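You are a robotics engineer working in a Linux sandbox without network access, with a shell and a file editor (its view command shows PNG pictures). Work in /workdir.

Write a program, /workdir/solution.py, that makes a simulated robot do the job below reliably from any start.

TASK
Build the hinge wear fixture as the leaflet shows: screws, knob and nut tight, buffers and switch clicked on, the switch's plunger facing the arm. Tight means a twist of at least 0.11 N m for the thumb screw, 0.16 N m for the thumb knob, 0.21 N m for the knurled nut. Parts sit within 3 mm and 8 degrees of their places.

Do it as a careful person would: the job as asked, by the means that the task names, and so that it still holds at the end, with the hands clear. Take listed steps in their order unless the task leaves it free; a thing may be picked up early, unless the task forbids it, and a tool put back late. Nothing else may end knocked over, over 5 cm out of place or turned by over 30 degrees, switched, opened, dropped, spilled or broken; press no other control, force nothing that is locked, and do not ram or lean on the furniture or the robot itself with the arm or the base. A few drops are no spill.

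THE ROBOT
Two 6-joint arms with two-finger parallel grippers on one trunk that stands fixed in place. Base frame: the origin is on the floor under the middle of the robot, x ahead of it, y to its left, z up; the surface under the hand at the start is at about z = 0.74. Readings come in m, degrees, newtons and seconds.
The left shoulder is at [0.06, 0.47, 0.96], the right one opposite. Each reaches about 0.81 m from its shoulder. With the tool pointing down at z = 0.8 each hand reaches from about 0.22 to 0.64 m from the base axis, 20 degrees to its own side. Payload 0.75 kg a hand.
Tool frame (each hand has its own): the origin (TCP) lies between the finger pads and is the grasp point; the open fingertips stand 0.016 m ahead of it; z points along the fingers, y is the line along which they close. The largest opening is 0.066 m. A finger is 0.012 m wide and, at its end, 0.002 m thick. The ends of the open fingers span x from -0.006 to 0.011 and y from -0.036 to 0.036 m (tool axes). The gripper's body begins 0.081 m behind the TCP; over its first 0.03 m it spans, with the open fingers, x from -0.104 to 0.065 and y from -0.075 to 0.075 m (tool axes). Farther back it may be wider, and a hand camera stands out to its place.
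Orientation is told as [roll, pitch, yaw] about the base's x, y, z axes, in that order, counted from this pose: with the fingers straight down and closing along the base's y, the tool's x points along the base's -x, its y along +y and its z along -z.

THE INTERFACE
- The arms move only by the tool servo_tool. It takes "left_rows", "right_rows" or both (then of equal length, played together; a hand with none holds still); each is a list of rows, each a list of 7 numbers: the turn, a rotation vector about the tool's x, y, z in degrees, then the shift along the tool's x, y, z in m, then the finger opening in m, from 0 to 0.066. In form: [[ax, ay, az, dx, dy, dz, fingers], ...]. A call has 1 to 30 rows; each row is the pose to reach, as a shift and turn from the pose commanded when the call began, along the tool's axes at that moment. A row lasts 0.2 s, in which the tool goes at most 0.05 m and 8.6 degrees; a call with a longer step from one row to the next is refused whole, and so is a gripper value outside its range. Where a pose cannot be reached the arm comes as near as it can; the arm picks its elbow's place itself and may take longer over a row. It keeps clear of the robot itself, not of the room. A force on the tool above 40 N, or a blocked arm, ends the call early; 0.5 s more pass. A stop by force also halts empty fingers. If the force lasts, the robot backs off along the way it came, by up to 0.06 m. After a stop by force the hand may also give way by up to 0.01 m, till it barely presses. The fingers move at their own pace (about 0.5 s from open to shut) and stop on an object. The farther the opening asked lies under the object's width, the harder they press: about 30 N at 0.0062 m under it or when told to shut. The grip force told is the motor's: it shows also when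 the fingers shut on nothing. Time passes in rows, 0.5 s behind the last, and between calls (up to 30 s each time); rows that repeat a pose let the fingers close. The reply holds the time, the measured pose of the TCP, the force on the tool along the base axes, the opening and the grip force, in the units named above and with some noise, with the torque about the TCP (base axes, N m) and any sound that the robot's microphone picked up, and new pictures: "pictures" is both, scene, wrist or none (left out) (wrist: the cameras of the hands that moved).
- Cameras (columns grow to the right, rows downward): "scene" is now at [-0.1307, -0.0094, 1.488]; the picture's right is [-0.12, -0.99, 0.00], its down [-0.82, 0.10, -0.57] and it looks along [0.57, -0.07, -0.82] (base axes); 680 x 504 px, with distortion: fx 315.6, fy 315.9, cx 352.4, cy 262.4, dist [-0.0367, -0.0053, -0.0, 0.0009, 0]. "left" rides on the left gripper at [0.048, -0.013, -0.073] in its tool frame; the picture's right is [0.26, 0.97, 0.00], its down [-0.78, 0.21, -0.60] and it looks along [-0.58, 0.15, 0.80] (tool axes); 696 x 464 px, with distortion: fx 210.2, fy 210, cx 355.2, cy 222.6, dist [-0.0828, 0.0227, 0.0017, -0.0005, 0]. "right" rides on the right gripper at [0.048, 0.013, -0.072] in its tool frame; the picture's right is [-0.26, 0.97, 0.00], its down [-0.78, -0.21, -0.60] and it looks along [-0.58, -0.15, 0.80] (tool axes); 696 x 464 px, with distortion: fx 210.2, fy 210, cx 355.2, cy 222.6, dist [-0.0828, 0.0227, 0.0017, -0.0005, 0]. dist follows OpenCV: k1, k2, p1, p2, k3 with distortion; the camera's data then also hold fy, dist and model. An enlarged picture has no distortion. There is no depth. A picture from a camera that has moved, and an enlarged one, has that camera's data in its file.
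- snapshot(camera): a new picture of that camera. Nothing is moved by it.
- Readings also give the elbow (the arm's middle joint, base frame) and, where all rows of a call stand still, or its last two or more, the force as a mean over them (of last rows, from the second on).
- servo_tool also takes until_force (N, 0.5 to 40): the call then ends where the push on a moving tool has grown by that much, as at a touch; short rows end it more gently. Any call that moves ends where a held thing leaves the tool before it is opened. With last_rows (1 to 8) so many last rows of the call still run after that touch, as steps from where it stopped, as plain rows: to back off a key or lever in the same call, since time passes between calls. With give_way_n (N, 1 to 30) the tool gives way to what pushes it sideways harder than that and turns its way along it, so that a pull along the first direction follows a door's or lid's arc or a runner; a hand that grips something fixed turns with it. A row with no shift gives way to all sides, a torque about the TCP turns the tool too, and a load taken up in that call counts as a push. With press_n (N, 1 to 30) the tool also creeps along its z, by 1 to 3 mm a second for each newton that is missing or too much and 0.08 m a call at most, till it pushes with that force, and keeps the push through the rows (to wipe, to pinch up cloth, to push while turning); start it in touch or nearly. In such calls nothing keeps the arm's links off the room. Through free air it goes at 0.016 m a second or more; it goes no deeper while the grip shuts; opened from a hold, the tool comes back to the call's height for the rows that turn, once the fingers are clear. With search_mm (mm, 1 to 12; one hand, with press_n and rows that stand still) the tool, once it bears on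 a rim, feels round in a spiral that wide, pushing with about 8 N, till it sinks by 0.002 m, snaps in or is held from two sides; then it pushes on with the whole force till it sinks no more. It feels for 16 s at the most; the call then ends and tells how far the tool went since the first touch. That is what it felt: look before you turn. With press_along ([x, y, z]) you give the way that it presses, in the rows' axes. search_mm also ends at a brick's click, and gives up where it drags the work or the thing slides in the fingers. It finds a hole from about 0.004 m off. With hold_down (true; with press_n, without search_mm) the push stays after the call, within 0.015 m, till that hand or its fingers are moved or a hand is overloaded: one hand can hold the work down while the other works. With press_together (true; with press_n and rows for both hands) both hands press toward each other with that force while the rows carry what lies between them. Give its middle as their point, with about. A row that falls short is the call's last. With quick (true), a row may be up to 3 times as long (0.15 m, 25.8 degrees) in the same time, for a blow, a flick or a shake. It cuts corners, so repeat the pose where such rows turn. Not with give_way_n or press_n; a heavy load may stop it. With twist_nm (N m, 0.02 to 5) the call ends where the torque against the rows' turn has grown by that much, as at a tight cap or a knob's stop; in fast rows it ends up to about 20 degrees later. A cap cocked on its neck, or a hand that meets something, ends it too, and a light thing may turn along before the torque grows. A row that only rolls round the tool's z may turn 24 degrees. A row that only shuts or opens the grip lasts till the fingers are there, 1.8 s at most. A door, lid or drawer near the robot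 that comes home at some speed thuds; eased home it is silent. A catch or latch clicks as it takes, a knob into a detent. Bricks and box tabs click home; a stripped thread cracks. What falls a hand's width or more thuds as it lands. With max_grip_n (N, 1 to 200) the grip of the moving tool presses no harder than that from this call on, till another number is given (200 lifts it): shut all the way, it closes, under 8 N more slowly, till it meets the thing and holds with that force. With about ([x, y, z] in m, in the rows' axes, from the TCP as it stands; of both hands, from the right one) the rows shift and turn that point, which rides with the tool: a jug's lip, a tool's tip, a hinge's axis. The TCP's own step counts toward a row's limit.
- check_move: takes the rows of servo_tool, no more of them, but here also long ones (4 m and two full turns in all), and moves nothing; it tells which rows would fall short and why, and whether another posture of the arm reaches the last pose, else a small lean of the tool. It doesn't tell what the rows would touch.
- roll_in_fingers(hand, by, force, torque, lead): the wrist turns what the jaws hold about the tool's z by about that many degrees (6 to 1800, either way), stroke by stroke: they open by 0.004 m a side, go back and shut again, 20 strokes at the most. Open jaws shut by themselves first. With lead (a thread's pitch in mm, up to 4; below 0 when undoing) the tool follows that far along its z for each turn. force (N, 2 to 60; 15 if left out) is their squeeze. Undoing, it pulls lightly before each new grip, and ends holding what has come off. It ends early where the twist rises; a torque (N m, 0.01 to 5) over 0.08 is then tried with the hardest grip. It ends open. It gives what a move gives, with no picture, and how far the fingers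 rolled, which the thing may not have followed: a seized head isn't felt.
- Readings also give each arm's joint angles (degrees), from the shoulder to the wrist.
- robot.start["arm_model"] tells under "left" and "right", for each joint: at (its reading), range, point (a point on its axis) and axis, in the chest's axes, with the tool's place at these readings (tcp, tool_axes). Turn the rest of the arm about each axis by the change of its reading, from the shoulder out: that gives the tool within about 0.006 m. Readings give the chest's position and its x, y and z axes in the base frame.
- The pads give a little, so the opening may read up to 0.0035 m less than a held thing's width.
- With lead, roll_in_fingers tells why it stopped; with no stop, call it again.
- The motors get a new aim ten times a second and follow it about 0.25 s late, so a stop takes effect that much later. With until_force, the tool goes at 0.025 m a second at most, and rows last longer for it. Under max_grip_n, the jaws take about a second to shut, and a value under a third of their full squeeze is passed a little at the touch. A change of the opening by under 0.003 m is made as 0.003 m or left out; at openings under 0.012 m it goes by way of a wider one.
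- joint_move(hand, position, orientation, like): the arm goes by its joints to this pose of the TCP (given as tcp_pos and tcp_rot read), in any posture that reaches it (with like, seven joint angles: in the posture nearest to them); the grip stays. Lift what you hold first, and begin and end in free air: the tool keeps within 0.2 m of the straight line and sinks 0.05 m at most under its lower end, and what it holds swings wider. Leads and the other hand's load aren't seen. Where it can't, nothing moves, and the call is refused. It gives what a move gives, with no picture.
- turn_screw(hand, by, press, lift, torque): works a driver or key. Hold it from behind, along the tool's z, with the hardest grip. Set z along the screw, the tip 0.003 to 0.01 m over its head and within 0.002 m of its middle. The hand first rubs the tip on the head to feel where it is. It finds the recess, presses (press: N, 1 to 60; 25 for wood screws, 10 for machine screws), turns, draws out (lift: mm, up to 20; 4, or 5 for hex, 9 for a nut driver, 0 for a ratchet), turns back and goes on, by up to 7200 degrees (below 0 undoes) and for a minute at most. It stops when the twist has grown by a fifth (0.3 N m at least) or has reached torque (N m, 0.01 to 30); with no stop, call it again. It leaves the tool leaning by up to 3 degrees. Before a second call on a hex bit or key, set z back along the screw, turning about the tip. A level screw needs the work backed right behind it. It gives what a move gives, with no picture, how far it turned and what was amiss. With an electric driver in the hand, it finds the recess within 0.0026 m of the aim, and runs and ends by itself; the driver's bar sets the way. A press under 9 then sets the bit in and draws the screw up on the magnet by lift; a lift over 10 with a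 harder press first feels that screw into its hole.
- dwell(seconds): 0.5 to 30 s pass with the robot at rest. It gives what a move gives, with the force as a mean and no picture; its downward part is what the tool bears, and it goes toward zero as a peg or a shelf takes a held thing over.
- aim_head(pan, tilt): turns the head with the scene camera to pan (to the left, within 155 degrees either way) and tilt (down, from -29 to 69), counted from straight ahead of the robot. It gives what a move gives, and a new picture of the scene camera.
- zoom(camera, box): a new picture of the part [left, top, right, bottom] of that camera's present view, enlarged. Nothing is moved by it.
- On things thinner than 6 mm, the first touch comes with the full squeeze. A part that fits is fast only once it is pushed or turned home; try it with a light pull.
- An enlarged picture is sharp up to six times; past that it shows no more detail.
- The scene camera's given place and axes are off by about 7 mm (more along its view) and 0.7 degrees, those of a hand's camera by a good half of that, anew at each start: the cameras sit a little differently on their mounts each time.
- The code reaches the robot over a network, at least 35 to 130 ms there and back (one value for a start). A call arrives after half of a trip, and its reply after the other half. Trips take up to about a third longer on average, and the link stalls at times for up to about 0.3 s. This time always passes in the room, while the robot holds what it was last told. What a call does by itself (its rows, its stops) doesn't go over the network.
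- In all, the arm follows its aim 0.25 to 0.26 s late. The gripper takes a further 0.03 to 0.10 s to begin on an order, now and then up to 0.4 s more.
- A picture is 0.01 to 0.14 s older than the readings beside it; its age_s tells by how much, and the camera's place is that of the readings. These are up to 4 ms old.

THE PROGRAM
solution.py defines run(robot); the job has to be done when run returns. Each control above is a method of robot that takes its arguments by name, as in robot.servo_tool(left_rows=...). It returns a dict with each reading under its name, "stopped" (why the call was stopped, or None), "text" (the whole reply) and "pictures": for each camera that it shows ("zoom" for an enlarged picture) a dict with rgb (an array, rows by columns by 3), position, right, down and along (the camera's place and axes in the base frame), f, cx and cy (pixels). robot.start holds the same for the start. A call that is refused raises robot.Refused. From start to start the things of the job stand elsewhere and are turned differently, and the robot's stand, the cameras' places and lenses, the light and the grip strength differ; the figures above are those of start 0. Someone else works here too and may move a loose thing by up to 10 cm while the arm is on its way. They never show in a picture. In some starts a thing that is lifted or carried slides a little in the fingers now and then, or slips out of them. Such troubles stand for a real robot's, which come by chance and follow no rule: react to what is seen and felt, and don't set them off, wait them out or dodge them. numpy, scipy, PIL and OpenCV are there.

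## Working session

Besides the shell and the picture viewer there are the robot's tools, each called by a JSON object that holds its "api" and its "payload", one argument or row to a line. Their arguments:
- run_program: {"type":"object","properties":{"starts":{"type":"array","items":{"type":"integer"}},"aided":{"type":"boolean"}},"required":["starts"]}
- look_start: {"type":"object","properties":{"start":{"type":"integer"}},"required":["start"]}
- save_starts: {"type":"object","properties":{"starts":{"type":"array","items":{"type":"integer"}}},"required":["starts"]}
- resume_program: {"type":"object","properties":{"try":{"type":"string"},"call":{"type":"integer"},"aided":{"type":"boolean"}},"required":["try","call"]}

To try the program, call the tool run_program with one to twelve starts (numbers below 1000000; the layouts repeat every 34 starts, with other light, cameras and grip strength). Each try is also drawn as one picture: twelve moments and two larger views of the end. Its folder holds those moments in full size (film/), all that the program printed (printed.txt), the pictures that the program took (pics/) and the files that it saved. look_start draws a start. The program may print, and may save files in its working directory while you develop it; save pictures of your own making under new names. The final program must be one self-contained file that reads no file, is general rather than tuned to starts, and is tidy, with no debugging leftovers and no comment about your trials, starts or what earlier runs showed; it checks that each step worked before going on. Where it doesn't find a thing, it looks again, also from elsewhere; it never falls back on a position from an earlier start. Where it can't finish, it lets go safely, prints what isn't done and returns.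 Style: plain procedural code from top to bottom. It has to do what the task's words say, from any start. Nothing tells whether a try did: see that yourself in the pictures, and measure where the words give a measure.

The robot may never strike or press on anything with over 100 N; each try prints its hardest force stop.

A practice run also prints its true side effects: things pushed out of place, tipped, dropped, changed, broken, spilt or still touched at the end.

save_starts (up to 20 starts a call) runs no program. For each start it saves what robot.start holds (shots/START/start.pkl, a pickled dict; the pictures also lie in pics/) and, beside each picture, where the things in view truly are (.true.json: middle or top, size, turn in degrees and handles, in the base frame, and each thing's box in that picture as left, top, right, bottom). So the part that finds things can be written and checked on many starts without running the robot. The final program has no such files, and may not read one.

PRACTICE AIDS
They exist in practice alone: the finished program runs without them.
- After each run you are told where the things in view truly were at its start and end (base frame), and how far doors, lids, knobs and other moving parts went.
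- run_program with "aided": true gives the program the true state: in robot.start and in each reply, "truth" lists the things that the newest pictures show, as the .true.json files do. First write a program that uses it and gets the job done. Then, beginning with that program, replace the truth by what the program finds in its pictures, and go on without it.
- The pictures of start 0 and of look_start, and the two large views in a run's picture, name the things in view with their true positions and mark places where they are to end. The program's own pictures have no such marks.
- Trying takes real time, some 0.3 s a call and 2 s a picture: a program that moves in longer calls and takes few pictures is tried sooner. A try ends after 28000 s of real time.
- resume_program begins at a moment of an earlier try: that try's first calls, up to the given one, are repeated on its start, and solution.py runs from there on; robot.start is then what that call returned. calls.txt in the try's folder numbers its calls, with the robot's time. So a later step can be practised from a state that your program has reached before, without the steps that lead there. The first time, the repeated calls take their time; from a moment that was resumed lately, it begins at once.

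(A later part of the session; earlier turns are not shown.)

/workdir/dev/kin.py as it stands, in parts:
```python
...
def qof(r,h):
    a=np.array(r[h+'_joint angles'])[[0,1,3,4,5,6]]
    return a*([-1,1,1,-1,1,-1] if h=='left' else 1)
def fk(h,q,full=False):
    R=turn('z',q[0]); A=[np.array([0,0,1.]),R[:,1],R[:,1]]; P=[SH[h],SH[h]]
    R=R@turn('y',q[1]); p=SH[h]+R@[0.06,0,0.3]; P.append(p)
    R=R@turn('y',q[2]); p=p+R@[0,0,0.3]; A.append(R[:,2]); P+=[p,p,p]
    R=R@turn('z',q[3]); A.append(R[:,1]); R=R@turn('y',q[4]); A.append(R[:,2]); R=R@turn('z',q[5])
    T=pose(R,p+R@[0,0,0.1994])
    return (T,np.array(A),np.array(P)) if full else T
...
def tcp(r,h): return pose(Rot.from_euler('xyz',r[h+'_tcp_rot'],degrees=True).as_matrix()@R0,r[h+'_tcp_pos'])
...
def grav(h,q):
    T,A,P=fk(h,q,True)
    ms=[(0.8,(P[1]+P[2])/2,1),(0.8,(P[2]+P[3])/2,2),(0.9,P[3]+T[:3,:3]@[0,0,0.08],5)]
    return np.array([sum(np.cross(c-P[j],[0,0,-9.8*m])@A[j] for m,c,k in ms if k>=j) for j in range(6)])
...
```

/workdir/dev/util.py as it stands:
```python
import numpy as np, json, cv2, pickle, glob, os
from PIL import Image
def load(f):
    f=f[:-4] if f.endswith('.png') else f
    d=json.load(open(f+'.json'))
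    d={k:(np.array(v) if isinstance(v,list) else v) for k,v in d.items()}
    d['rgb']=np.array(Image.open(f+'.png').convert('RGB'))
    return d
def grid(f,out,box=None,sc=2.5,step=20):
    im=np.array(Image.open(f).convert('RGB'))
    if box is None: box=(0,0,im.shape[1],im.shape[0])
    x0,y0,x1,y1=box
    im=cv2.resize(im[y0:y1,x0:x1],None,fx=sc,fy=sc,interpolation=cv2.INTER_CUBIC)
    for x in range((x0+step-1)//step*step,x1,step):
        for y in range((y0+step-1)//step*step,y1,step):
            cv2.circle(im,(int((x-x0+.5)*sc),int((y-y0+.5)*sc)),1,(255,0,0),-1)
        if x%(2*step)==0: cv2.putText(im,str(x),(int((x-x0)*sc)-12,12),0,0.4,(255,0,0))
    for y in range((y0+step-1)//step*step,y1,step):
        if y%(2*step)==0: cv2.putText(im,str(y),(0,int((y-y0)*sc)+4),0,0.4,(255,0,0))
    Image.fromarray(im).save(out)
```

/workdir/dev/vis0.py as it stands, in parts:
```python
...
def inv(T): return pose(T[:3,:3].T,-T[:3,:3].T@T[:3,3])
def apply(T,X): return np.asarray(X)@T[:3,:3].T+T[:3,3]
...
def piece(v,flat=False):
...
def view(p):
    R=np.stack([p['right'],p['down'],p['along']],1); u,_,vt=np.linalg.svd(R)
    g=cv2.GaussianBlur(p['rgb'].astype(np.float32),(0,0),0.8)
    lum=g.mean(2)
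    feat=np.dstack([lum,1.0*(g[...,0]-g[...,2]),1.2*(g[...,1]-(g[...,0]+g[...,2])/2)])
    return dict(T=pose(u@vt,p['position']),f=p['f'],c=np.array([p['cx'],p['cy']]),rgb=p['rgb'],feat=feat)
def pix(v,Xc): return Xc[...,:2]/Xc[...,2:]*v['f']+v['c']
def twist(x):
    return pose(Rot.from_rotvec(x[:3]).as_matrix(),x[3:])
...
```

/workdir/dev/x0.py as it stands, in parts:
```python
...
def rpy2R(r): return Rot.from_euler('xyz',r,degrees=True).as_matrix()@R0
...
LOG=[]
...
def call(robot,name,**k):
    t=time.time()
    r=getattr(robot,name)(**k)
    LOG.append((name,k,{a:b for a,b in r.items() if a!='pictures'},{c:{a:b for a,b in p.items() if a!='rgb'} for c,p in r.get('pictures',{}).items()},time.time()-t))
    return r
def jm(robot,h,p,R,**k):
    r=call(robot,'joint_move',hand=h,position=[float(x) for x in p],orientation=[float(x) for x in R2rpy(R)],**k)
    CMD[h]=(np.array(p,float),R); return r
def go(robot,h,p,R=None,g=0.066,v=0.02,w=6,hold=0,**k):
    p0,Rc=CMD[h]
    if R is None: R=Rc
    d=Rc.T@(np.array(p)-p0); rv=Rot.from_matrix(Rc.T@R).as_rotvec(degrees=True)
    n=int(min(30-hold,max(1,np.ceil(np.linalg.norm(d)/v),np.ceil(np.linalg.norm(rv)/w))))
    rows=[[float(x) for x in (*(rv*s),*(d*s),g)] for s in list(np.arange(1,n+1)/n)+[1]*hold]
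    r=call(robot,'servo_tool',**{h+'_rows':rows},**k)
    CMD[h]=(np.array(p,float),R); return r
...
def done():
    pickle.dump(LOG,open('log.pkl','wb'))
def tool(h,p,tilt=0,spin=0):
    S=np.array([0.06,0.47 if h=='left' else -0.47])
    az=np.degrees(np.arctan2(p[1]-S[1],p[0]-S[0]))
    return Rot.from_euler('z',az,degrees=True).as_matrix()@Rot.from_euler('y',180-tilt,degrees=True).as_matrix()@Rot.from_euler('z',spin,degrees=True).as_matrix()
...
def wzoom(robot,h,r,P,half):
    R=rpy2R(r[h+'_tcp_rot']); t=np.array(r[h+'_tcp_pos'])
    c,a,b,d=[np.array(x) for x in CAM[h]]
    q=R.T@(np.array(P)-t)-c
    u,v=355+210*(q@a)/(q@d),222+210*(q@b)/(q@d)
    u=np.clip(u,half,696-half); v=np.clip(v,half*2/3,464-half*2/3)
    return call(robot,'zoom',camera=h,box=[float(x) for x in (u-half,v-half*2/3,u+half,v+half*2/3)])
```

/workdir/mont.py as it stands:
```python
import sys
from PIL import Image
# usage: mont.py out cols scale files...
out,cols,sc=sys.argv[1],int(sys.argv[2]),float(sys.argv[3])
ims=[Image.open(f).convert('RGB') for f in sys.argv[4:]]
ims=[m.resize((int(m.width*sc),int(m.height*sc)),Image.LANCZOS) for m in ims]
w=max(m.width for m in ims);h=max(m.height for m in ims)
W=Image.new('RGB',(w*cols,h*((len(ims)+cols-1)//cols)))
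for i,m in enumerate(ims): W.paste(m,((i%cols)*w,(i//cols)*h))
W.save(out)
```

{"api": "run_program", "payload": {
  "starts": [0,1]
}}

```text
start 0: the program ran to its end; ended at 552 s after 348 calls; force stops 0; side effects: none; picture: runs/005_start0/film.png
truly, at the start (base frame, m): hinge fixture middle [0.505, 0.0, 0.775], turned -90.0 degrees; pin bracket middle [0.723, 0.274, 0.782], turned 116.0 degrees; thrust washer middle [0.37, 0.395, 0.758], turned -90.0 degrees; thrust bearing middle [0.426, 0.203, 0.755], turned -131.0 degrees; door arm middle [0.347, 0.059, 0.772], turned -68.0 degrees; flanged bush middle [0.31, 0.323, 0.749], turned -44.0 degrees; spacer sleeve middle [0.36, 0.469, 0.75], turned 175.0 degrees; top washer middle [0.37, 0.335, 0.758], turned -90.0 degrees; black load disc middle [0.499, -0.228, 0.746], turned -46.0 degrees; silver load disc middle [0.471, -0.461, 0.746], turned -124.0 degrees; gold load disc middle [0.32, -0.371, 0.746], turned 136.0 degrees; thumb screw middle [0.498, 0.379, 0.749], turned 20.0 degrees; thumb screw middle [0.301, 0.249, 0.749], turned -125.0 degrees; thumb knob middle [0.316, 0.196, 0.748], turned 75.0 degrees; knurled nut middle [0.319, -0.123, 0.748], turned -90.0 degrees; count switch middle [0.444, -0.362, 0.753], turned 4.0 degrees
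truly, at the end (base frame, m): hinge fixture middle [0.505, 0.0, 0.775], turned -90.0 degrees; pin bracket middle [0.723, 0.274, 0.782], turned 116.0 degrees; thrust washer middle [0.37, 0.395, 0.758], turned -90.0 degrees; thrust bearing middle [0.426, 0.203, 0.755], turned -131.0 degrees; door arm middle [0.347, 0.059, 0.772], turned -68.0 degrees; flanged bush middle [0.31, 0.323, 0.749], turned -44.0 degrees; spacer sleeve middle [0.36, 0.469, 0.75], turned 175.0 degrees; top washer middle [0.37, 0.335, 0.758], turned -90.0 degrees; black load disc middle [0.499, -0.228, 0.746], turned -46.0 degrees; silver load disc middle [0.471, -0.461, 0.746], turned -124.0 degrees; gold load disc middle [0.32, -0.371, 0.746], turned 136.0 degrees; thumb screw middle [0.498, 0.379, 0.749], turned 20.0 degrees; thumb screw middle [0.301, 0.249, 0.749], turned -125.0 degrees; thumb knob middle [0.316, 0.196, 0.748], turned 75.0 degrees; knurled nut middle [0.319, -0.123, 0.748], turned -90.0 degrees; count switch middle [0.444, -0.362, 0.753], turned 4.0 degrees

start 1: the program ran to its end; ended at 534 s after 348 calls; force stops 0; side effects: none; picture: runs/005_start1/film.png
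truly, at the start (base frame, m): hinge fixture middle [0.626, 0.077, 0.775], turned -87.0 degrees; pin bracket middle [0.642, 0.309, 0.782], turned 110.0 degrees; thrust washer middle [0.424, 0.499, 0.758], turned -93.0 degrees; thrust bearing middle [0.345, 0.247, 0.747], turned 54.0 degrees; door arm middle [0.42, 0.1, 0.772], turned -92.0 degrees; flanged bush middle [0.617, 0.584, 0.749], turned 109.0 degrees; spacer sleeve middle [0.474, 0.155, 0.75], turned -1.0 degrees; top washer middle [0.421, 0.44, 0.758], turned -93.0 degrees; black load disc middle [0.51, -0.352, 0.746], turned -85.0 degrees; silver load disc middle [0.368, -0.113, 0.746], turned -173.0 degrees; gold load disc middle [0.685, -0.301, 0.746], turned 178.0 degrees; thumb screw middle [0.377, 0.405, 0.749], turned 13.0 degrees; thumb screw middle [0.545, 0.505, 0.749], turned -32.0 degrees; thumb knob middle [0.504, 0.091, 0.748], turned -40.0 degrees; knurled nut middle [0.485, 0.034, 0.748], turned -106.0 degrees; count switch middle [0.571, -0.156, 0.753], turned -128.0 degrees
truly, at the end (base frame, m): hinge fixture middle [0.626, 0.077, 0.775], turned -87.0 degrees; pin bracket middle [0.642, 0.309, 0.782], turned 110.0 degrees; thrust washer middle [0.424, 0.499, 0.758], turned -93.0 degrees; thrust bearing middle [0.345, 0.247, 0.747], turned 54.0 degrees; door arm middle [0.42, 0.1, 0.772], turned -92.0 degrees; flanged bush middle [0.617, 0.584, 0.749], turned 109.0 degrees; spacer sleeve middle [0.474, 0.155, 0.75], turned -1.0 degrees; top washer middle [0.421, 0.44, 0.758], turned -93.0 degrees; black load disc middle [0.51, -0.352, 0.746], turned -85.0 degrees; silver load disc middle [0.368, -0.113, 0.746], turned -173.0 degrees; gold load disc middle [0.685, -0.301, 0.746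], turned 178.0 degrees; thumb screw middle [0.377, 0.405, 0.749], turned 13.0 degrees; thumb screw middle [0.545, 0.505, 0.749], turned -32.0 degrees; thumb knob middle [0.504, 0.091, 0.748], turned -40.0 degrees; knurled nut middle [0.485, 0.034, 0.748], turned -106.0 degrees; count switch middle [0.571, -0.156, 0.753], turned -128.0 degrees
```

```bash
cd /workdir/dev; ls ../runs; cat >> kin.py <<'E'
def qfine(r,h):
    q=qof(r,h); q0=q.copy(); Tm=tcp(r,h)
    for _ in range(2):
        T,A,P=fk(h,q,True)
        J=np.radians(np.cross(A,T[:3,3]-P)).T*1000
        Je=np.radians(np.cross(A,P[2]-P)).T*1000; Je[:,2:]=0
        M=np.vstack([J/0.1,Je/0.1,A.T/0.04,np.eye(6)/0.04])
        b=np.r_[(Tm[:3,3]-T[:3,3])*1e4,(np.array(r[h+'_elbow'])-P[2])*1e4,Rot.from_matrix(Tm[:3,:3]@T[:3,:3].T).as_rotvec(degrees=True)/0.04,(q0-q)/0.04]
        q=q+np.linalg.lstsq(M,b,rcond=None)[0]
    return q
def torques(r,h):
    T,A,P=fk(h,qof(r,h),True)
    return np.cross(A,T[:3,3]-P)@r[h+'_force']+A@r[h+'_wrist_torque']
E
cat > e2.py <<'E'
from kin import *
import pickle,sys,glob
import importlib.util; print(importlib.util.find_spec('matplotlib'))
np.set_printoptions(precision=2,suppress=True,linewidth=220)
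for f in sorted(glob.glob('../runs/00[56]*/log.pkl')):
    L=pickle.load(open(f,'rb')); print(f)
    for j in range(6):
        d=[(k['q'][j],qfine(r,'left')[j],torques(r,'left')[j]) for n,k,r,_,_ in L if k.get('j')==j]; d=np.array(d)
        print(j,'err',(d[:,1]-d[:,0]))
        if 'start0' in f: print('  tq ',d[:,2])
    if 'start0' in f:
      for i,(n,k,r,_,_) in enumerate(L):
        if k.get('s')==-1:
            h=k['h']; a=qfine(r,h)-k['q']; a2=qfine(L[i+1][2],h)-k['q']; b=qfine(L[i+3][2],h)-k['q']
            print(h[0],k['q'].round(0),'mid',(a+b)/2,'half',(a-b)/2,'creep',(a2-a)[:3],grav(h,k['q'])[[1,2,4]])
E
python3 e2.py
```

```text
002_start0
003_start0
004_start0
005_start0
005_start1
None
../runs/005_start0/log.pkl
0 err [-0.11 -0.19 -0.25 -0.32 -0.17 -0.18 -0.26 -0.09 -0.14 -0.05  0.03  0.11  0.19  0.27  0.17  0.22  0.15  0.23  0.15  0.19  0.1   0.18  0.1   0.22  0.08  0.14  0.2   0.11  0.03 -0.05 -0.13 -0.21 -0.1  -0.18 -0.25 -0.2 ]
  tq  [-0.19  0.22 -0.24  0.33 -0.13 -0.1  -0.21 -0.12 -0.12 -0.34  0.    0.07  0.02  0.04  0.36  0.3  -0.31 -0.16  0.05  0.    0.19  0.19  0.16 -0.45  0.17  0.03 -0.16 -0.62  0.33 -0.08 -0.02  0.24 -0.36  0.1  -0.21  0.22]
1 err [0.57 0.37 0.5  0.31 0.28 0.44 0.27 0.25 0.14 0.33 0.55 0.75 0.94 1.15 1.34 1.53 1.73 1.92 2.08 2.13 2.17 2.35 2.31 2.08 2.12 2.22 2.23 2.03 1.73 1.54 1.33 1.12 0.91 0.71 0.53 0.35]
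  tq  [-1.2  -1.1  -0.5  -0.74 -0.01  0.22 -0.05 -0.61 -0.9  -0.65  0.32  0.56  1.35  0.46  1.26  0.93  1.05  1.61  0.59  0.81  1.28  1.65  2.18  0.94  0.65  1.63  2.05  0.82 -0.61  1.33  0.15 -0.51 -0.2  -1.18  0.46 -0.28]
2 err [ 0.17  0.32  0.11  0.3   0.19  0.39  0.27  0.16  0.03  0.25  0.38  0.53  0.39  0.34  0.41  0.01  0.16  0.3   0.43  0.57  0.62  0.44  0.53  0.52  0.68  0.66  0.64  0.48  0.34  0.18  0.19  0.49  0.36  0.23  0.1  -0.02]
  tq  [-0.86 -1.49 -0.82 -1.9  -1.15  0.12  0.75 -0.96  1.27 -0.66  1.35  2.87  3.03  0.83  2.97  3.2   3.49 -0.49  2.82  2.09  2.42  3.28  2.45  2.61  1.11  2.28  2.47  0.71  0.17  0.76 -1.68 -2.09 -1.98  1.79 -1.24 -1.66]
3 err [ 0.04 -0.05 -0.11 -0.21 -0.06 -0.15 -0.24 -0.34 -0.19 -0.09  0.01  0.11  0.21  0.31  0.09  0.11  0.21  0.31  0.41  0.5   0.21  0.31  0.4   0.09  0.2   0.3   0.4   0.3   0.23  0.13  0.02 -0.13 -0.23 -0.11 -0.17 -0.27]
  tq  [-0.18 -0.09 -0.18 -0.29 -0.36 -0.09 -0.13 -0.17 -0.22 -0.16  0.03  0.12  0.2   0.14  0.05  0.01 -0.02  0.07  0.1  -0.02  0.13  0.14  0.02  0.15 -0.01  0.09  0.04  0.07  0.16 -0.05 -0.06 -0.08  0.01 -0.17 -0.02 -0.1 ]
4 err [ 0.19  0.09 -0.01 -0.12 -0.18 -0.29 -0.38 -0.03 -0.09  0.01  0.13  0.27  0.38  0.29  0.39  0.49  0.38  0.48  0.28  0.38  0.48  0.37  0.43  0.19  0.29  0.39  0.18  0.08 -0.03 -0.12 -0.24 -0.34  0.25  0.17  0.04 -0.11]
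  tq  [ 0.74 -0.18  0.07 -0.   -0.42 -0.28 -0.09  0.3   0.64  0.42  0.52  0.5   0.31 -0.16  0.73  0.67  0.29  0.39 -0.31  0.58  0.78 -0.34  0.59 -0.58 -0.46 -0.12 -1.01 -0.55 -0.56 -0.46 -0.56 -0.5   1.04  0.51 -0.03 -0.42]
5 err [-0.11 -0.21 -0.31 -0.01 -0.11 -0.21 -0.25  0.09 -0.01  0.09  0.19  0.29  0.09  0.19  0.29  0.39  0.19  0.29  0.39  0.19  0.29  0.39  0.25  0.35  0.45  0.25  0.35  0.25  0.15  0.05 -0.05 -0.15 -0.25  0.05 -0.05 -0.15]
  tq  [ 0.01 -0.01 -0.02  0.03 -0.01 -0.01 -0.   -0.01  0.01 -0.02  0.02 -0.    0.01  0.03  0.01  0.03 -0.    0.02  0.01  0.04  0.03  0.04 -0.01  0.03 -0.    0.04  0.01  0.02  0.02  0.06 -0.   -0.01 -0.01 -0.03  0.02 -0.02]
l [-2. 16. 85.  4. 80. 63.] mid [0.   1.12 0.3  0.06 0.18 0.  ] half [0.13 0.78 0.42 0.23 0.23 0.1 ] creep [-0.01 -0.14 -0.18] [ 6.61  3.73 -0.02]
l [ -2.  -1. 116. -18.  49. -21.] mid [ 0.01  0.71  0.38 -0.11  0.17  0.14] half [0.15 0.65 0.28 0.05 0.31 0.09] creep [ 0.   -0.05 -0.08] [4.77 3.66 0.17]
l [-19.  -4. 128.   3.  19. -89.] mid [ 0.04  0.57  0.5  -0.1   0.    0.09] half [ 0.14  0.52  0.41  0.18  0.1  -0.03] creep [-0.01 -0.01 -0.05] [4.4  3.57 0.42]
l [ -1.  31.  62. -12.  85.  31.] mid [ 0.05  1.18  0.66  0.2   0.09 -0.02] half [ 0.08  0.86  0.22  0.23  0.15 -0.04] creep [ 0.   -0.12 -0.04] [8.1  3.84 0.02]
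l [-37.  -5. 117.   5.  68.  -1.] mid [-0.02  0.69  0.32 -0.1   0.15  0.01] half [0.09 0.61 0.28 0.14 0.25 0.08] creep [-0.02 -0.12 -0.01] [ 4.23  3.55 -0.  ]
l [-13.  12. 101.  -2.  29.   1.] mid [ 0.06  0.87  0.62 -0.17  0.14  0.2 ] half [ 0.04  0.79  0.39  0.34  0.04 -0.44] creep [-0.02 -0.16 -0.09] [6.46 3.94 0.43]
l [-26.  19.  84. -15.  87. -17.] mid [-0.04  1.08  0.3   0.18  0.05 -0.02] half [0.18 0.83 0.26 0.17 0.2  0.24] creep [ 0.01 -0.09 -0.01] [ 6.8   3.6  -0.12]
l [-10.  21.  89. -15.  64.  41.] mid [-0.07  1.04  0.43  0.3   0.16 -0.35] half [0.07 0.77 0.39 0.26 0.12 0.06] creep [-0.04 -0.08 -0.14] [7.03 3.69 0.07]
l [-35.  12. 102.  16.  62. -28.] mid [ 0.    0.92  0.46 -0.14  0.18  0.04] half [0.19 0.69 0.27 0.08 0.25 0.12] creep [-0.01 -0.02 -0.23] [6.05 3.57 0.04]
r [ 19.   6. 108. -13.  44.  14.] mid [ 0.07  0.89  0.39 -0.03  0.22  0.12] half [ 0.06  0.56  0.51  0.3   0.18 -0.2 ] creep [ 0.   -0.02 -0.19] [5.63 3.77 0.25]
r [ 18.  17.  92.   4.  62. -29.] mid [ 0.03  1.18  0.3  -0.1   0.19  0.02] half [0.08 0.71 0.45 0.17 0.09 0.07] creep [-0.   -0.2  -0.04] [6.7 3.7 0.1]
r [23. 49. 38. 15. 87. 80.] mid [-0.05  1.3   0.21 -0.09 -0.08 -0.1 ] half [ 0.02  0.93  0.12  0.29  0.05 -0.08] creep [-0.02 -0.13  0.17] [9.36 3.89 0.07]
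r [35. 20. 92. -5. 64. 38.] mid [ 0.    1.18  0.15  0.01  0.22 -0.02] half [ 0.1   0.76  0.33  0.26  0.28 -0.06] creep [-0.07 -0.07 -0.08] [6.85 3.59 0.05]
r [ 21.  13. 103.  14.  64. -32.] mid [-0.02  0.93  0.28 -0.1   0.07  0.02] half [0.09 0.69 0.43 0.24 0.25 0.34] creep [ 0.01 -0.12 -0.07] [ 6.    3.43 -0.02]
r [ 26.  -9. 123. -10.  54. -41.] mid [-0.09  0.64  0.36  0.09  0.1  -0.28] half [ 0.07  0.59  0.3   0.28  0.41 -0.  ] creep [ 0.02 -0.16 -0.02] [3.89 3.65 0.15]
r [ 36.   7. 110.  14.  24. -20.] mid [-0.05  0.81  0.4   0.25  0.23 -0.33] half [ 0.11  0.68  0.26 -0.07  0.34  0.23] creep [ 0.   -0.08 -0.11] [5.81 3.84 0.43]
r [ 37.  -3. 116.  -6.  47.  12.] mid [ 0.11  0.74  0.26 -0.23  0.4   0.17] half [0.18 0.58 0.49 0.06 0.18 0.07] creep [ 0.01 -0.04 -0.09] [4.72 3.76 0.24]
r [ 20.  21.  90.  14.  63. -38.] mid [ 0.01  1.11  0.41 -0.12  0.27  0.05] half [ 0.03  0.69  0.43  0.35  0.06 -0.17] creep [-0.02 -0.03 -0.13] [6.98 3.66 0.07]
../runs/005_start1/log.pkl
0 err [-0.01 -0.09 -0.1  -0.12 -0.1  -0.14 -0.1  -0.1  -0.07  0.    0.08  0.16  0.24  0.24  0.24  0.19  0.26  0.25  0.18  0.25  0.27  0.33  0.09  0.07  0.14  0.08  0.09  0.01 -0.08 -0.15 -0.23 -0.3  -0.29 -0.23 -0.17 -0.18]
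1 err [0.53 0.35 0.17 0.49 0.29 0.26 0.28 0.11 0.64 0.83 1.05 1.24 1.43 1.62 1.81 1.99 2.19 2.13 2.3  1.95 2.13 2.08 2.04 2.22 2.31 2.02 2.16 1.95 1.74 1.55 1.32 1.12 0.92 0.71 0.53 0.35]
2 err [ 0.15  0.08 -0.08 -0.19 -0.3  -0.27 -0.1   0.08 -0.07  0.11  0.29  0.43  0.56  0.29  0.39  0.42  0.19  0.32  0.23  0.36  0.38  0.54  0.29  0.33  0.41  0.56  0.7   0.51  0.33  0.16  0.1  -0.04 -0.11  0.12  0.02 -0.11]
3 err [-0.01 -0.11 -0.15 -0.22 -0.32 -0.41 -0.18 -0.08 -0.18 -0.08  0.02  0.13  0.21  0.31  0.1   0.19  0.29  0.    0.1   0.2  -0.    0.09  0.2   0.29  0.09  0.18  0.28  0.18  0.08 -0.02 -0.11 -0.1  -0.19 -0.29 -0.39 -0.39]
4 err [ 0.11  0.01 -0.06 -0.19 -0.31  0.   -0.09 -0.2   0.28  0.4   0.12  0.18  0.28  0.37  0.47  0.57  0.2   0.25  0.35  0.45  0.56  0.2   0.32  0.41  0.48  0.59  0.69  0.59  0.49  0.39  0.28  0.18 -0.03 -0.31  0.21  0.12]
5 err [-0.02 -0.12 -0.22 -0.32  0.08 -0.02 -0.12 -0.22 -0.32 -0.22 -0.12 -0.01  0.09  0.19  0.29  0.16  0.26  0.36  0.46  0.56  0.36  0.46  0.36  0.46  0.56  0.46  0.56  0.46  0.36  0.26  0.16  0.06 -0.03 -0.13 -0.23 -0.14]
```

```bash
cd /workdir/dev; python3 -c "
from util import *
from vis0 import *
v=view(load('../runs/002_start0/pics/012_zoom'))
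for u in ((968-884,1085-659),(1119-884,1018-659)):
    d=v['T'][:3,:3]@np.r_[(np.array(u)/1.3-v['c'])/v['f'],1]; print(v['T'][:3,3]+d*(0.76-v['T'][2,3])/d[2])
u=((1541-884)/1.3,(1133-659)/1.3); d=v['T'][:3,:3]@np.r_[(np.array(u)-v['c'])/v['f'],1]; print(v['T'][:3,3]+d*(0.752-v['T'][2,3])/d[2])
"
(cat x0.py) > ../solution.py; cat >> ../solution.py <<'E'
def run(robot):
    r=jm(robot,'right',[0.30,-0.50,1.05],rpy2R([0,0,0]))
    r=jm(robot,'left',[0.30,0.50,1.05],rpy2R([0,0,0]))
    T=call(robot,'aim_head',pan=0,tilt=48)['truth']
    for h,p in (('left',[0.52,0.58,0.86]),('right',[0.55,-0.58,0.86])):
        jm(robot,h,p,tool(h,p))
        for g in (0.066,0.052,0.038,0.024,0.012):
            go(robot,h,p,g=g,hold=3)
            call(robot,'zoom',camera=h,box=[174,100,522,332]); LOG[-1][1]['what']='finger'
        go(robot,h,p,hold=3)
    P=[(t['name'],t['centre']) for t in T if t['name']!='hinge fixture']+[('buffer',[0.335,-0.172,0.75]),('rack',[0.37,0.245,0.755]),('ring',[0.43,0.405,0.755])]
    for n,c in P:
        h='left' if c[1]>0 else 'right'
        big=n in('door arm','pin bracket')
        far=n=='pin bracket'
        for t,s,dz in ((0,0,0.04),(0,-100,0.04),(35,0,0.04),(30,160,0.04)):
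            p=np.array(c)+[0,0,dz+(0.06 if big else 0)]
            if far: t+=22
            R=tool(h,p,t,s); p=p-R[:,0]*0.02-R[:,2]*0.01
            try:
                r=jm(robot,h,p+[0,0,0.05],R); r=go(robot,h,p)
            except robot.Refused as e: print(n,e); continue
            wzoom(robot,h,r,c,220 if n=='door arm' else 130 if big or 'disc' in n else 75); LOG[-1][1]['what']=(n,c)
            go(robot,h,p+[0,0,0.06])
        if c[1]<0.15: jm(robot,h,[0.30,0.5*np.sign(c[1]),1.05],rpy2R([0,0,0]))
    done()
E
```

```text
[ 0.35091231 -0.16381054  0.76      ]
[ 0.37813469 -0.22172438  0.76      ]
[ 0.337081   -0.36190907  0.752     ]
```

{"api": "run_program", "payload": {
  "starts": [0],
  "aided": true
}}

```text
start 0: the program ran to its end; ended at 407 s after 316 calls; force stops 0; side effects: none; picture: runs/006_start0/film.png
truly, at the start (base frame, m): hinge fixture middle [0.505, 0.0, 0.775], turned -90.0 degrees; pin bracket middle [0.723, 0.274, 0.782], turned 116.0 degrees; thrust washer middle [0.37, 0.395, 0.758], turned -90.0 degrees; thrust bearing middle [0.426, 0.203, 0.755], turned -131.0 degrees; door arm middle [0.347, 0.059, 0.772], turned -68.0 degrees; flanged bush middle [0.31, 0.323, 0.749], turned -44.0 degrees; spacer sleeve middle [0.36, 0.469, 0.75], turned 175.0 degrees; top washer middle [0.37, 0.335, 0.758], turned -90.0 degrees; black load disc middle [0.499, -0.228, 0.746], turned -46.0 degrees; silver load disc middle [0.471, -0.461, 0.746], turned -124.0 degrees; gold load disc middle [0.32, -0.371, 0.746], turned 136.0 degrees; thumb screw middle [0.498, 0.379, 0.749], turned 20.0 degrees; thumb screw middle [0.301, 0.249, 0.749], turned -125.0 degrees; thumb knob middle [0.316, 0.196, 0.748], turned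 75.0 degrees; knurled nut middle [0.319, -0.123, 0.748], turned -90.0 degrees; count switch middle [0.444, -0.362, 0.753], turned 4.0 degrees
truly, at the end (base frame, m): hinge fixture middle [0.505, 0.0, 0.775], turned -90.0 degrees; pin bracket middle [0.723, 0.274, 0.782], turned 116.0 degrees; thrust washer middle [0.37, 0.395, 0.758], turned -90.0 degrees; thrust bearing middle [0.426, 0.203, 0.755], turned -131.0 degrees; door arm middle [0.347, 0.059, 0.772], turned -68.0 degrees; flanged bush middle [0.31, 0.323, 0.749], turned -44.0 degrees; spacer sleeve middle [0.36, 0.469, 0.75], turned 175.0 degrees; top washer middle [0.37, 0.335, 0.758], turned -90.0 degrees; black load disc middle [0.499, -0.228, 0.746], turned -46.0 degrees; silver load disc middle [0.471, -0.461, 0.746], turned -124.0 degrees; gold load disc middle [0.32, -0.371, 0.746], turned 136.0 degrees; thumb screw middle [0.498, 0.379, 0.749], turned 20.0 degrees; thumb screw middle [0.301, 0.249, 0.749], turned -125.0 degrees; thumb knob middle [0.316, 0.196, 0.748], turned 75.0 degrees; knurled nut middle [0.319, -0.123, 0.748], turned -90.0 degrees; count switch middle [0.444, -0.362, 0.753], turned 4.0 degrees
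pin bracket it found no way there; nothing moved
pin bracket it found no way there; nothing moved
```

```bash
cd /workdir/runs/006_start0; ls pics/*zoom.png | wc -l; python3 /workdir/mont.py /tmp/m.png 8 0.37 $(ls pics/*zoom.png | tail -n +11);python3 /workdir/mont.py /tmp/m2.png 3 1 $(ls pics/*zoom.png | sed -n '1p;3p;5p;6p;8p;10p')
```

```text
80
```

View /tmp/m.png

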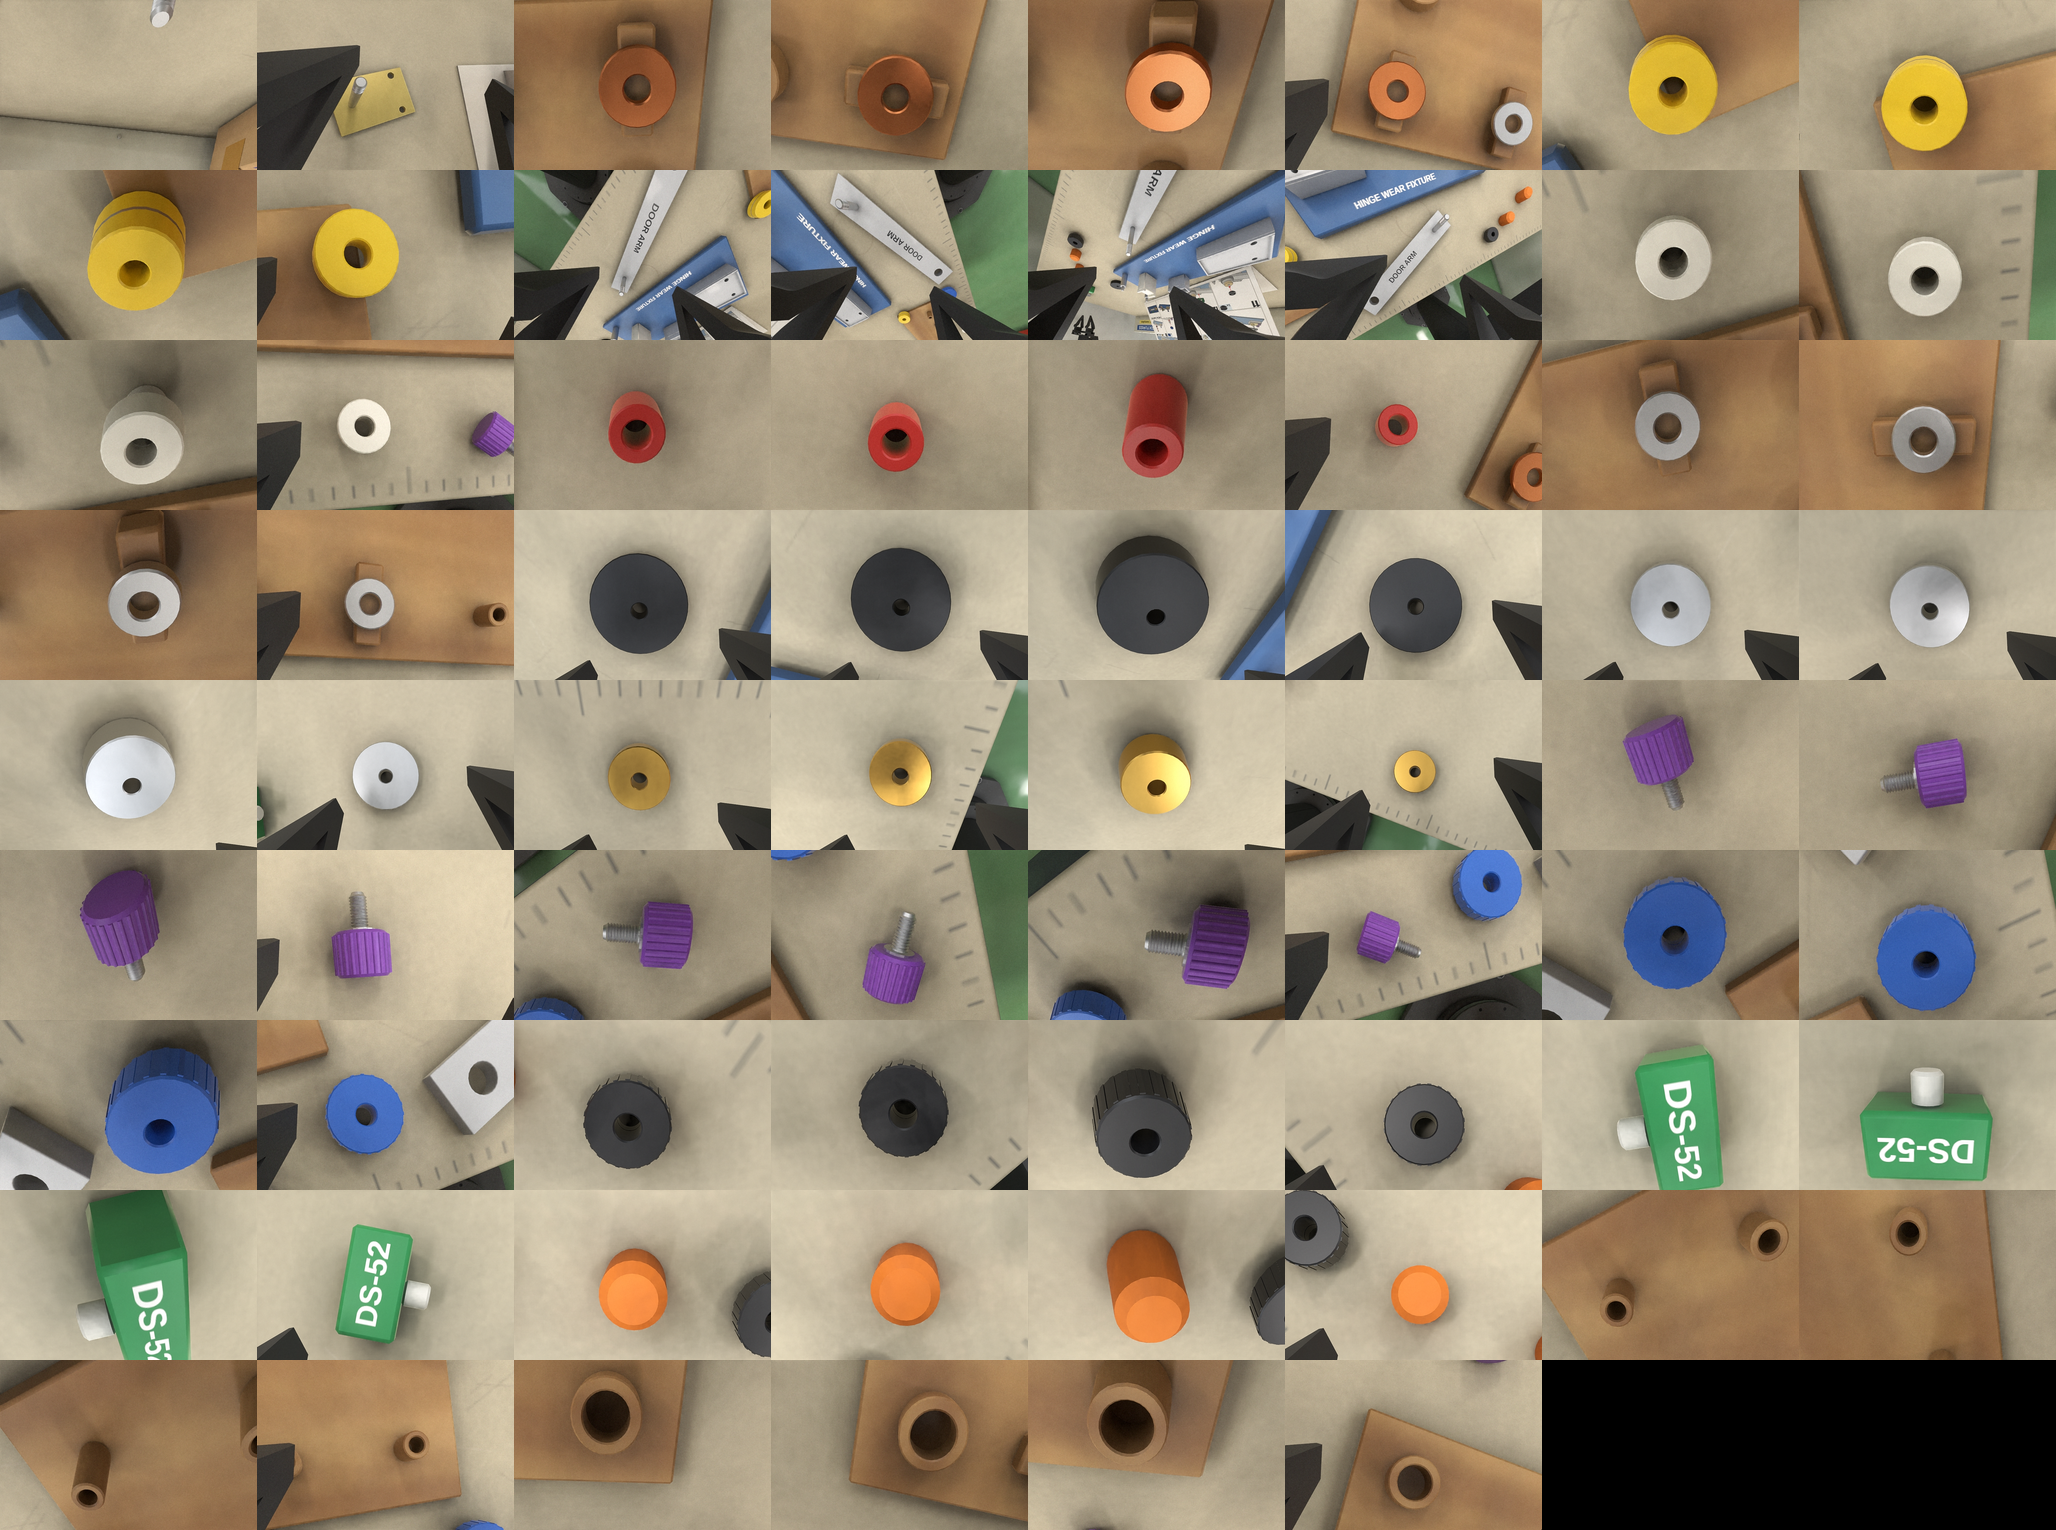

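View /tmp/m2.png

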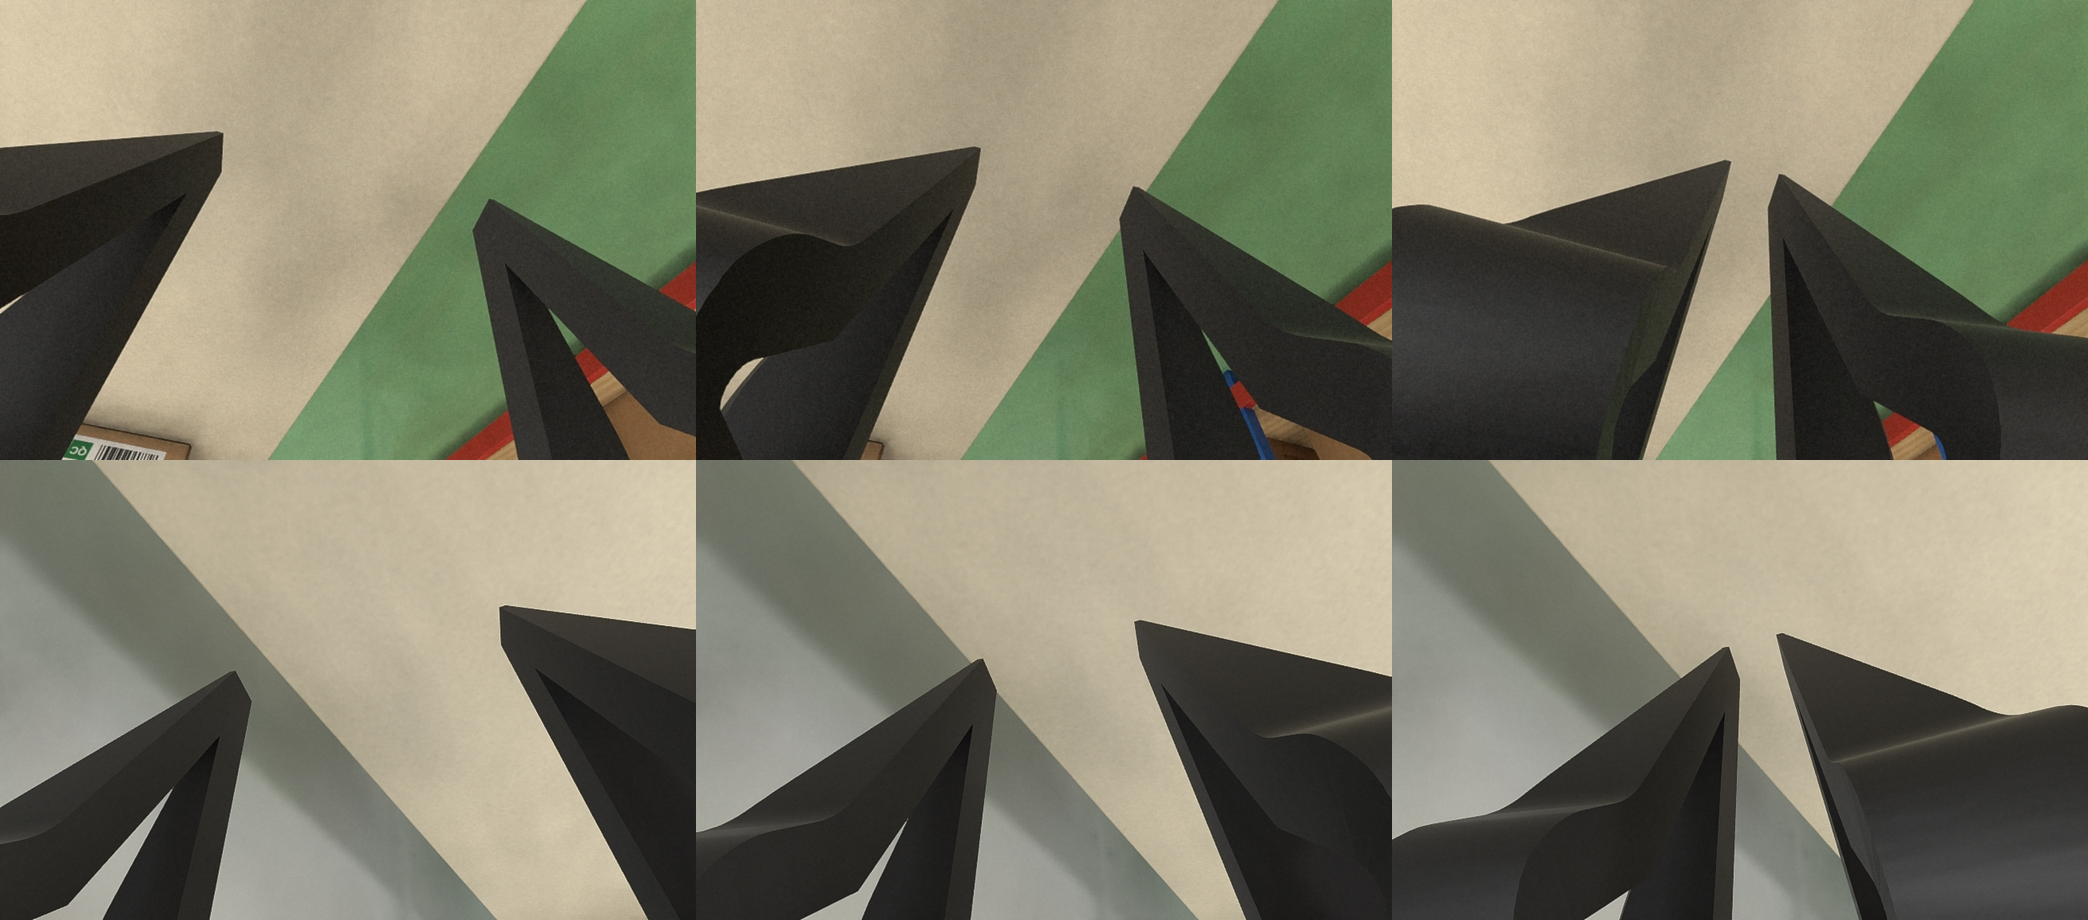

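```bash
cd /workdir/dev; cat > g4.py <<'E'
from util import *
from kin import *
from ba import refine
np.set_printoptions(precision=2,suppress=True,linewidth=200)
L=pickle.load(open('../runs/006_start0/log.pkl','rb'))
Z=[(L[i-1][2],l[1]['camera'],l[1].get('what')) for i,l in enumerate(L) if l[0]=='zoom']
fs=sorted(glob.glob('../runs/006_start0/pics/*zoom.png'))
PF=dict(xa=-4,xb=4,y0=0,th=2,xc=-14,xd=20,w1=16,w2=16,y1=0,zt=16)
def fingers(g,gap):
    g=type('G',(),g); m=[]
    for s in (1,-1):
        v=np.array([(g.xa,g.y0,g.zt),(g.xb,g.y0,g.zt),(g.xa,g.th,g.zt),(g.xb,g.th,g.zt),(g.xc,g.y1,-25),(g.xd,g.y1,-25),(g.xc,g.w1,-25),(g.xd,g.w2,-25)],float)
        v[:,1]=(v[:,1]+gap/2)*s; m.append(piece(v))
    return m
if __name__=='__main__':
    from scipy.optimize import least_squares
    clicks={0:[(223,132),(222,172),(490,199),(473,231),(0,147),(70,458),(696,313),(515,458)],2:[(980-696,148),(977-696,185),(1134-696,186),(1120-696,219),(0,191),(865-696,458),(696,328),(1146-696,458)],4:[(1730-1392,161),None,(1780-1392,174),(1768-1392,208),(1505-1392,223),(1650-1392,458),(2008-1392,324),(1775-1392,458)]}
    r=Z[0][0]; X=inv(tcp(r,'left'))@view(load(fs[0]))['T']
    def res(x):
        g=dict(PF,**dict(zip(['xa','xb','xc','xd','w2','y0'],x[6:]))); o=[x[:3]/0.007,x[3:6]/0.003]
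        M=inv(X@twist(x[:6]))
        for i,c in clicks.items():
            v=view(load(fs[i])) if i not in VV else VV[i]; VV[i]=v
            gap=Z[i][0]['left_finger_gap']*1000
            for s,(a,b,e,f) in ((-1,[c[k] for k in (0,1,4,5)]),(1,[c[k] for k in (2,3,6,7)])):
                P=lambda x,y,z:pix(v,apply(M,np.array([x,(y+gap/2)*s,z])/1000))
                o.append(P(g['xb'],g['y0'],16)-a)
                if b: o.append(P(g['xa'],g['y0'],16)-b)
                for A,B,u in ((P(g['xb'],2,16),P(g['xd'],g['w2'],-25),e),(P(g['xa'],g['y0'],16),P(g['xc'],g['y0'],-25),f)):
                    d=(B-A)/np.linalg.norm(B-A); o.append([d[0]*(u-A)[1]-d[1]*(u-A)[0]])
        return np.concatenate(o)
    VV={}
    s=least_squares(res,np.r_[np.zeros(6),-4,4,-14,20,16,0]); print(s.x[:3]*57,s.x[3:6]*1000,s.x[6:],s.fun.std())
E
python3 g4.py
```

```text
[ 0.1  -1.18 -0.22] [ 4.25  5.9  -6.03] [ -8.27   2.96 -13.86  14.52  14.54   3.08] 3.55046773865442
```

```bash
cd /workdir/dev; cat > g5.py <<'E'
from g4 import *
clicks={0:[(223,132),(222,172),(490,199),(473,231)],2:[(980-696,148),(977-696,185),(1134-696,186),(1120-696,219)],4:[(1730-1392,161),None,(1780-1392,174),(1768-1392,208)],
5:[(235,671-460),(251,701-460),(499,607-460),(501,645-460)],7:[(982-696,659-460),(997-696,691-460),(1134-696,622-460),(1139-696,657-460)],9:[(1729-1392,647-460),(1740-1392,680-460),(1776-1392,634-460),None]}
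for i,c in clicks.items():
    r,h,_=Z[i]; v=view(load(fs[i])); X=inv(tcp(r,h))@v['T']
    o=[]
    for u in c:
        if u:
            d=X[:3,:3]@np.r_[(np.array(u)-v['c'])/v['f'],1]; p=X[:3,3]+d*(0.016-X[2,3])/d[2]; o.append((p[:2]*1000).round(1))
    print(h,r[h+'_finger_gap'],o,v['f'],v['c'],X[:3,3]*1000)
E
python3 g5.py
```

```text
left 0.066 [array([  7.5, -36.7]), array([ -3. , -36.4]), array([ 7.1, 31.1]), array([-3.3, 31.1])] 388.6 [362.3 244.5] [ 47.6  -13.66 -71.94]
left 0.0379 [array([  7.6, -22.3]), array([ -2.5, -21.6]), array([ 7.6, 16.8]), array([-2.7, 16.8])] 388.6 [362.3 244.5] [ 47.93 -13.61 -71.74]
left 0.012 [array([ 7.6, -9.1]), array([7.4, 3.6]), array([-2.8,  3.5])] 388.6 [362.3 244.5] [ 47.91 -13.57 -71.74]
right 0.066 [array([  3.4, -34. ]), array([ -6.9, -34.1]), array([ 3.7, 35.2]), array([-6.8, 35.2])] 388.6 [362.3 244.5] [ 47.93  12.94 -72.67]
right 0.0379 [array([  3.4, -19.3]), array([ -7.2, -19. ]), array([ 3.7, 20.6]), array([-6.5, 20.5])] 388.6 [362.3 244.5] [ 47.85  13.14 -72.61]
right 0.012 [array([ 3.4, -5.3]), array([-7.1, -5.4]), array([3.9, 7.1])] 388.6 [362.3 244.5] [ 47.91  13.13 -72.65]
```

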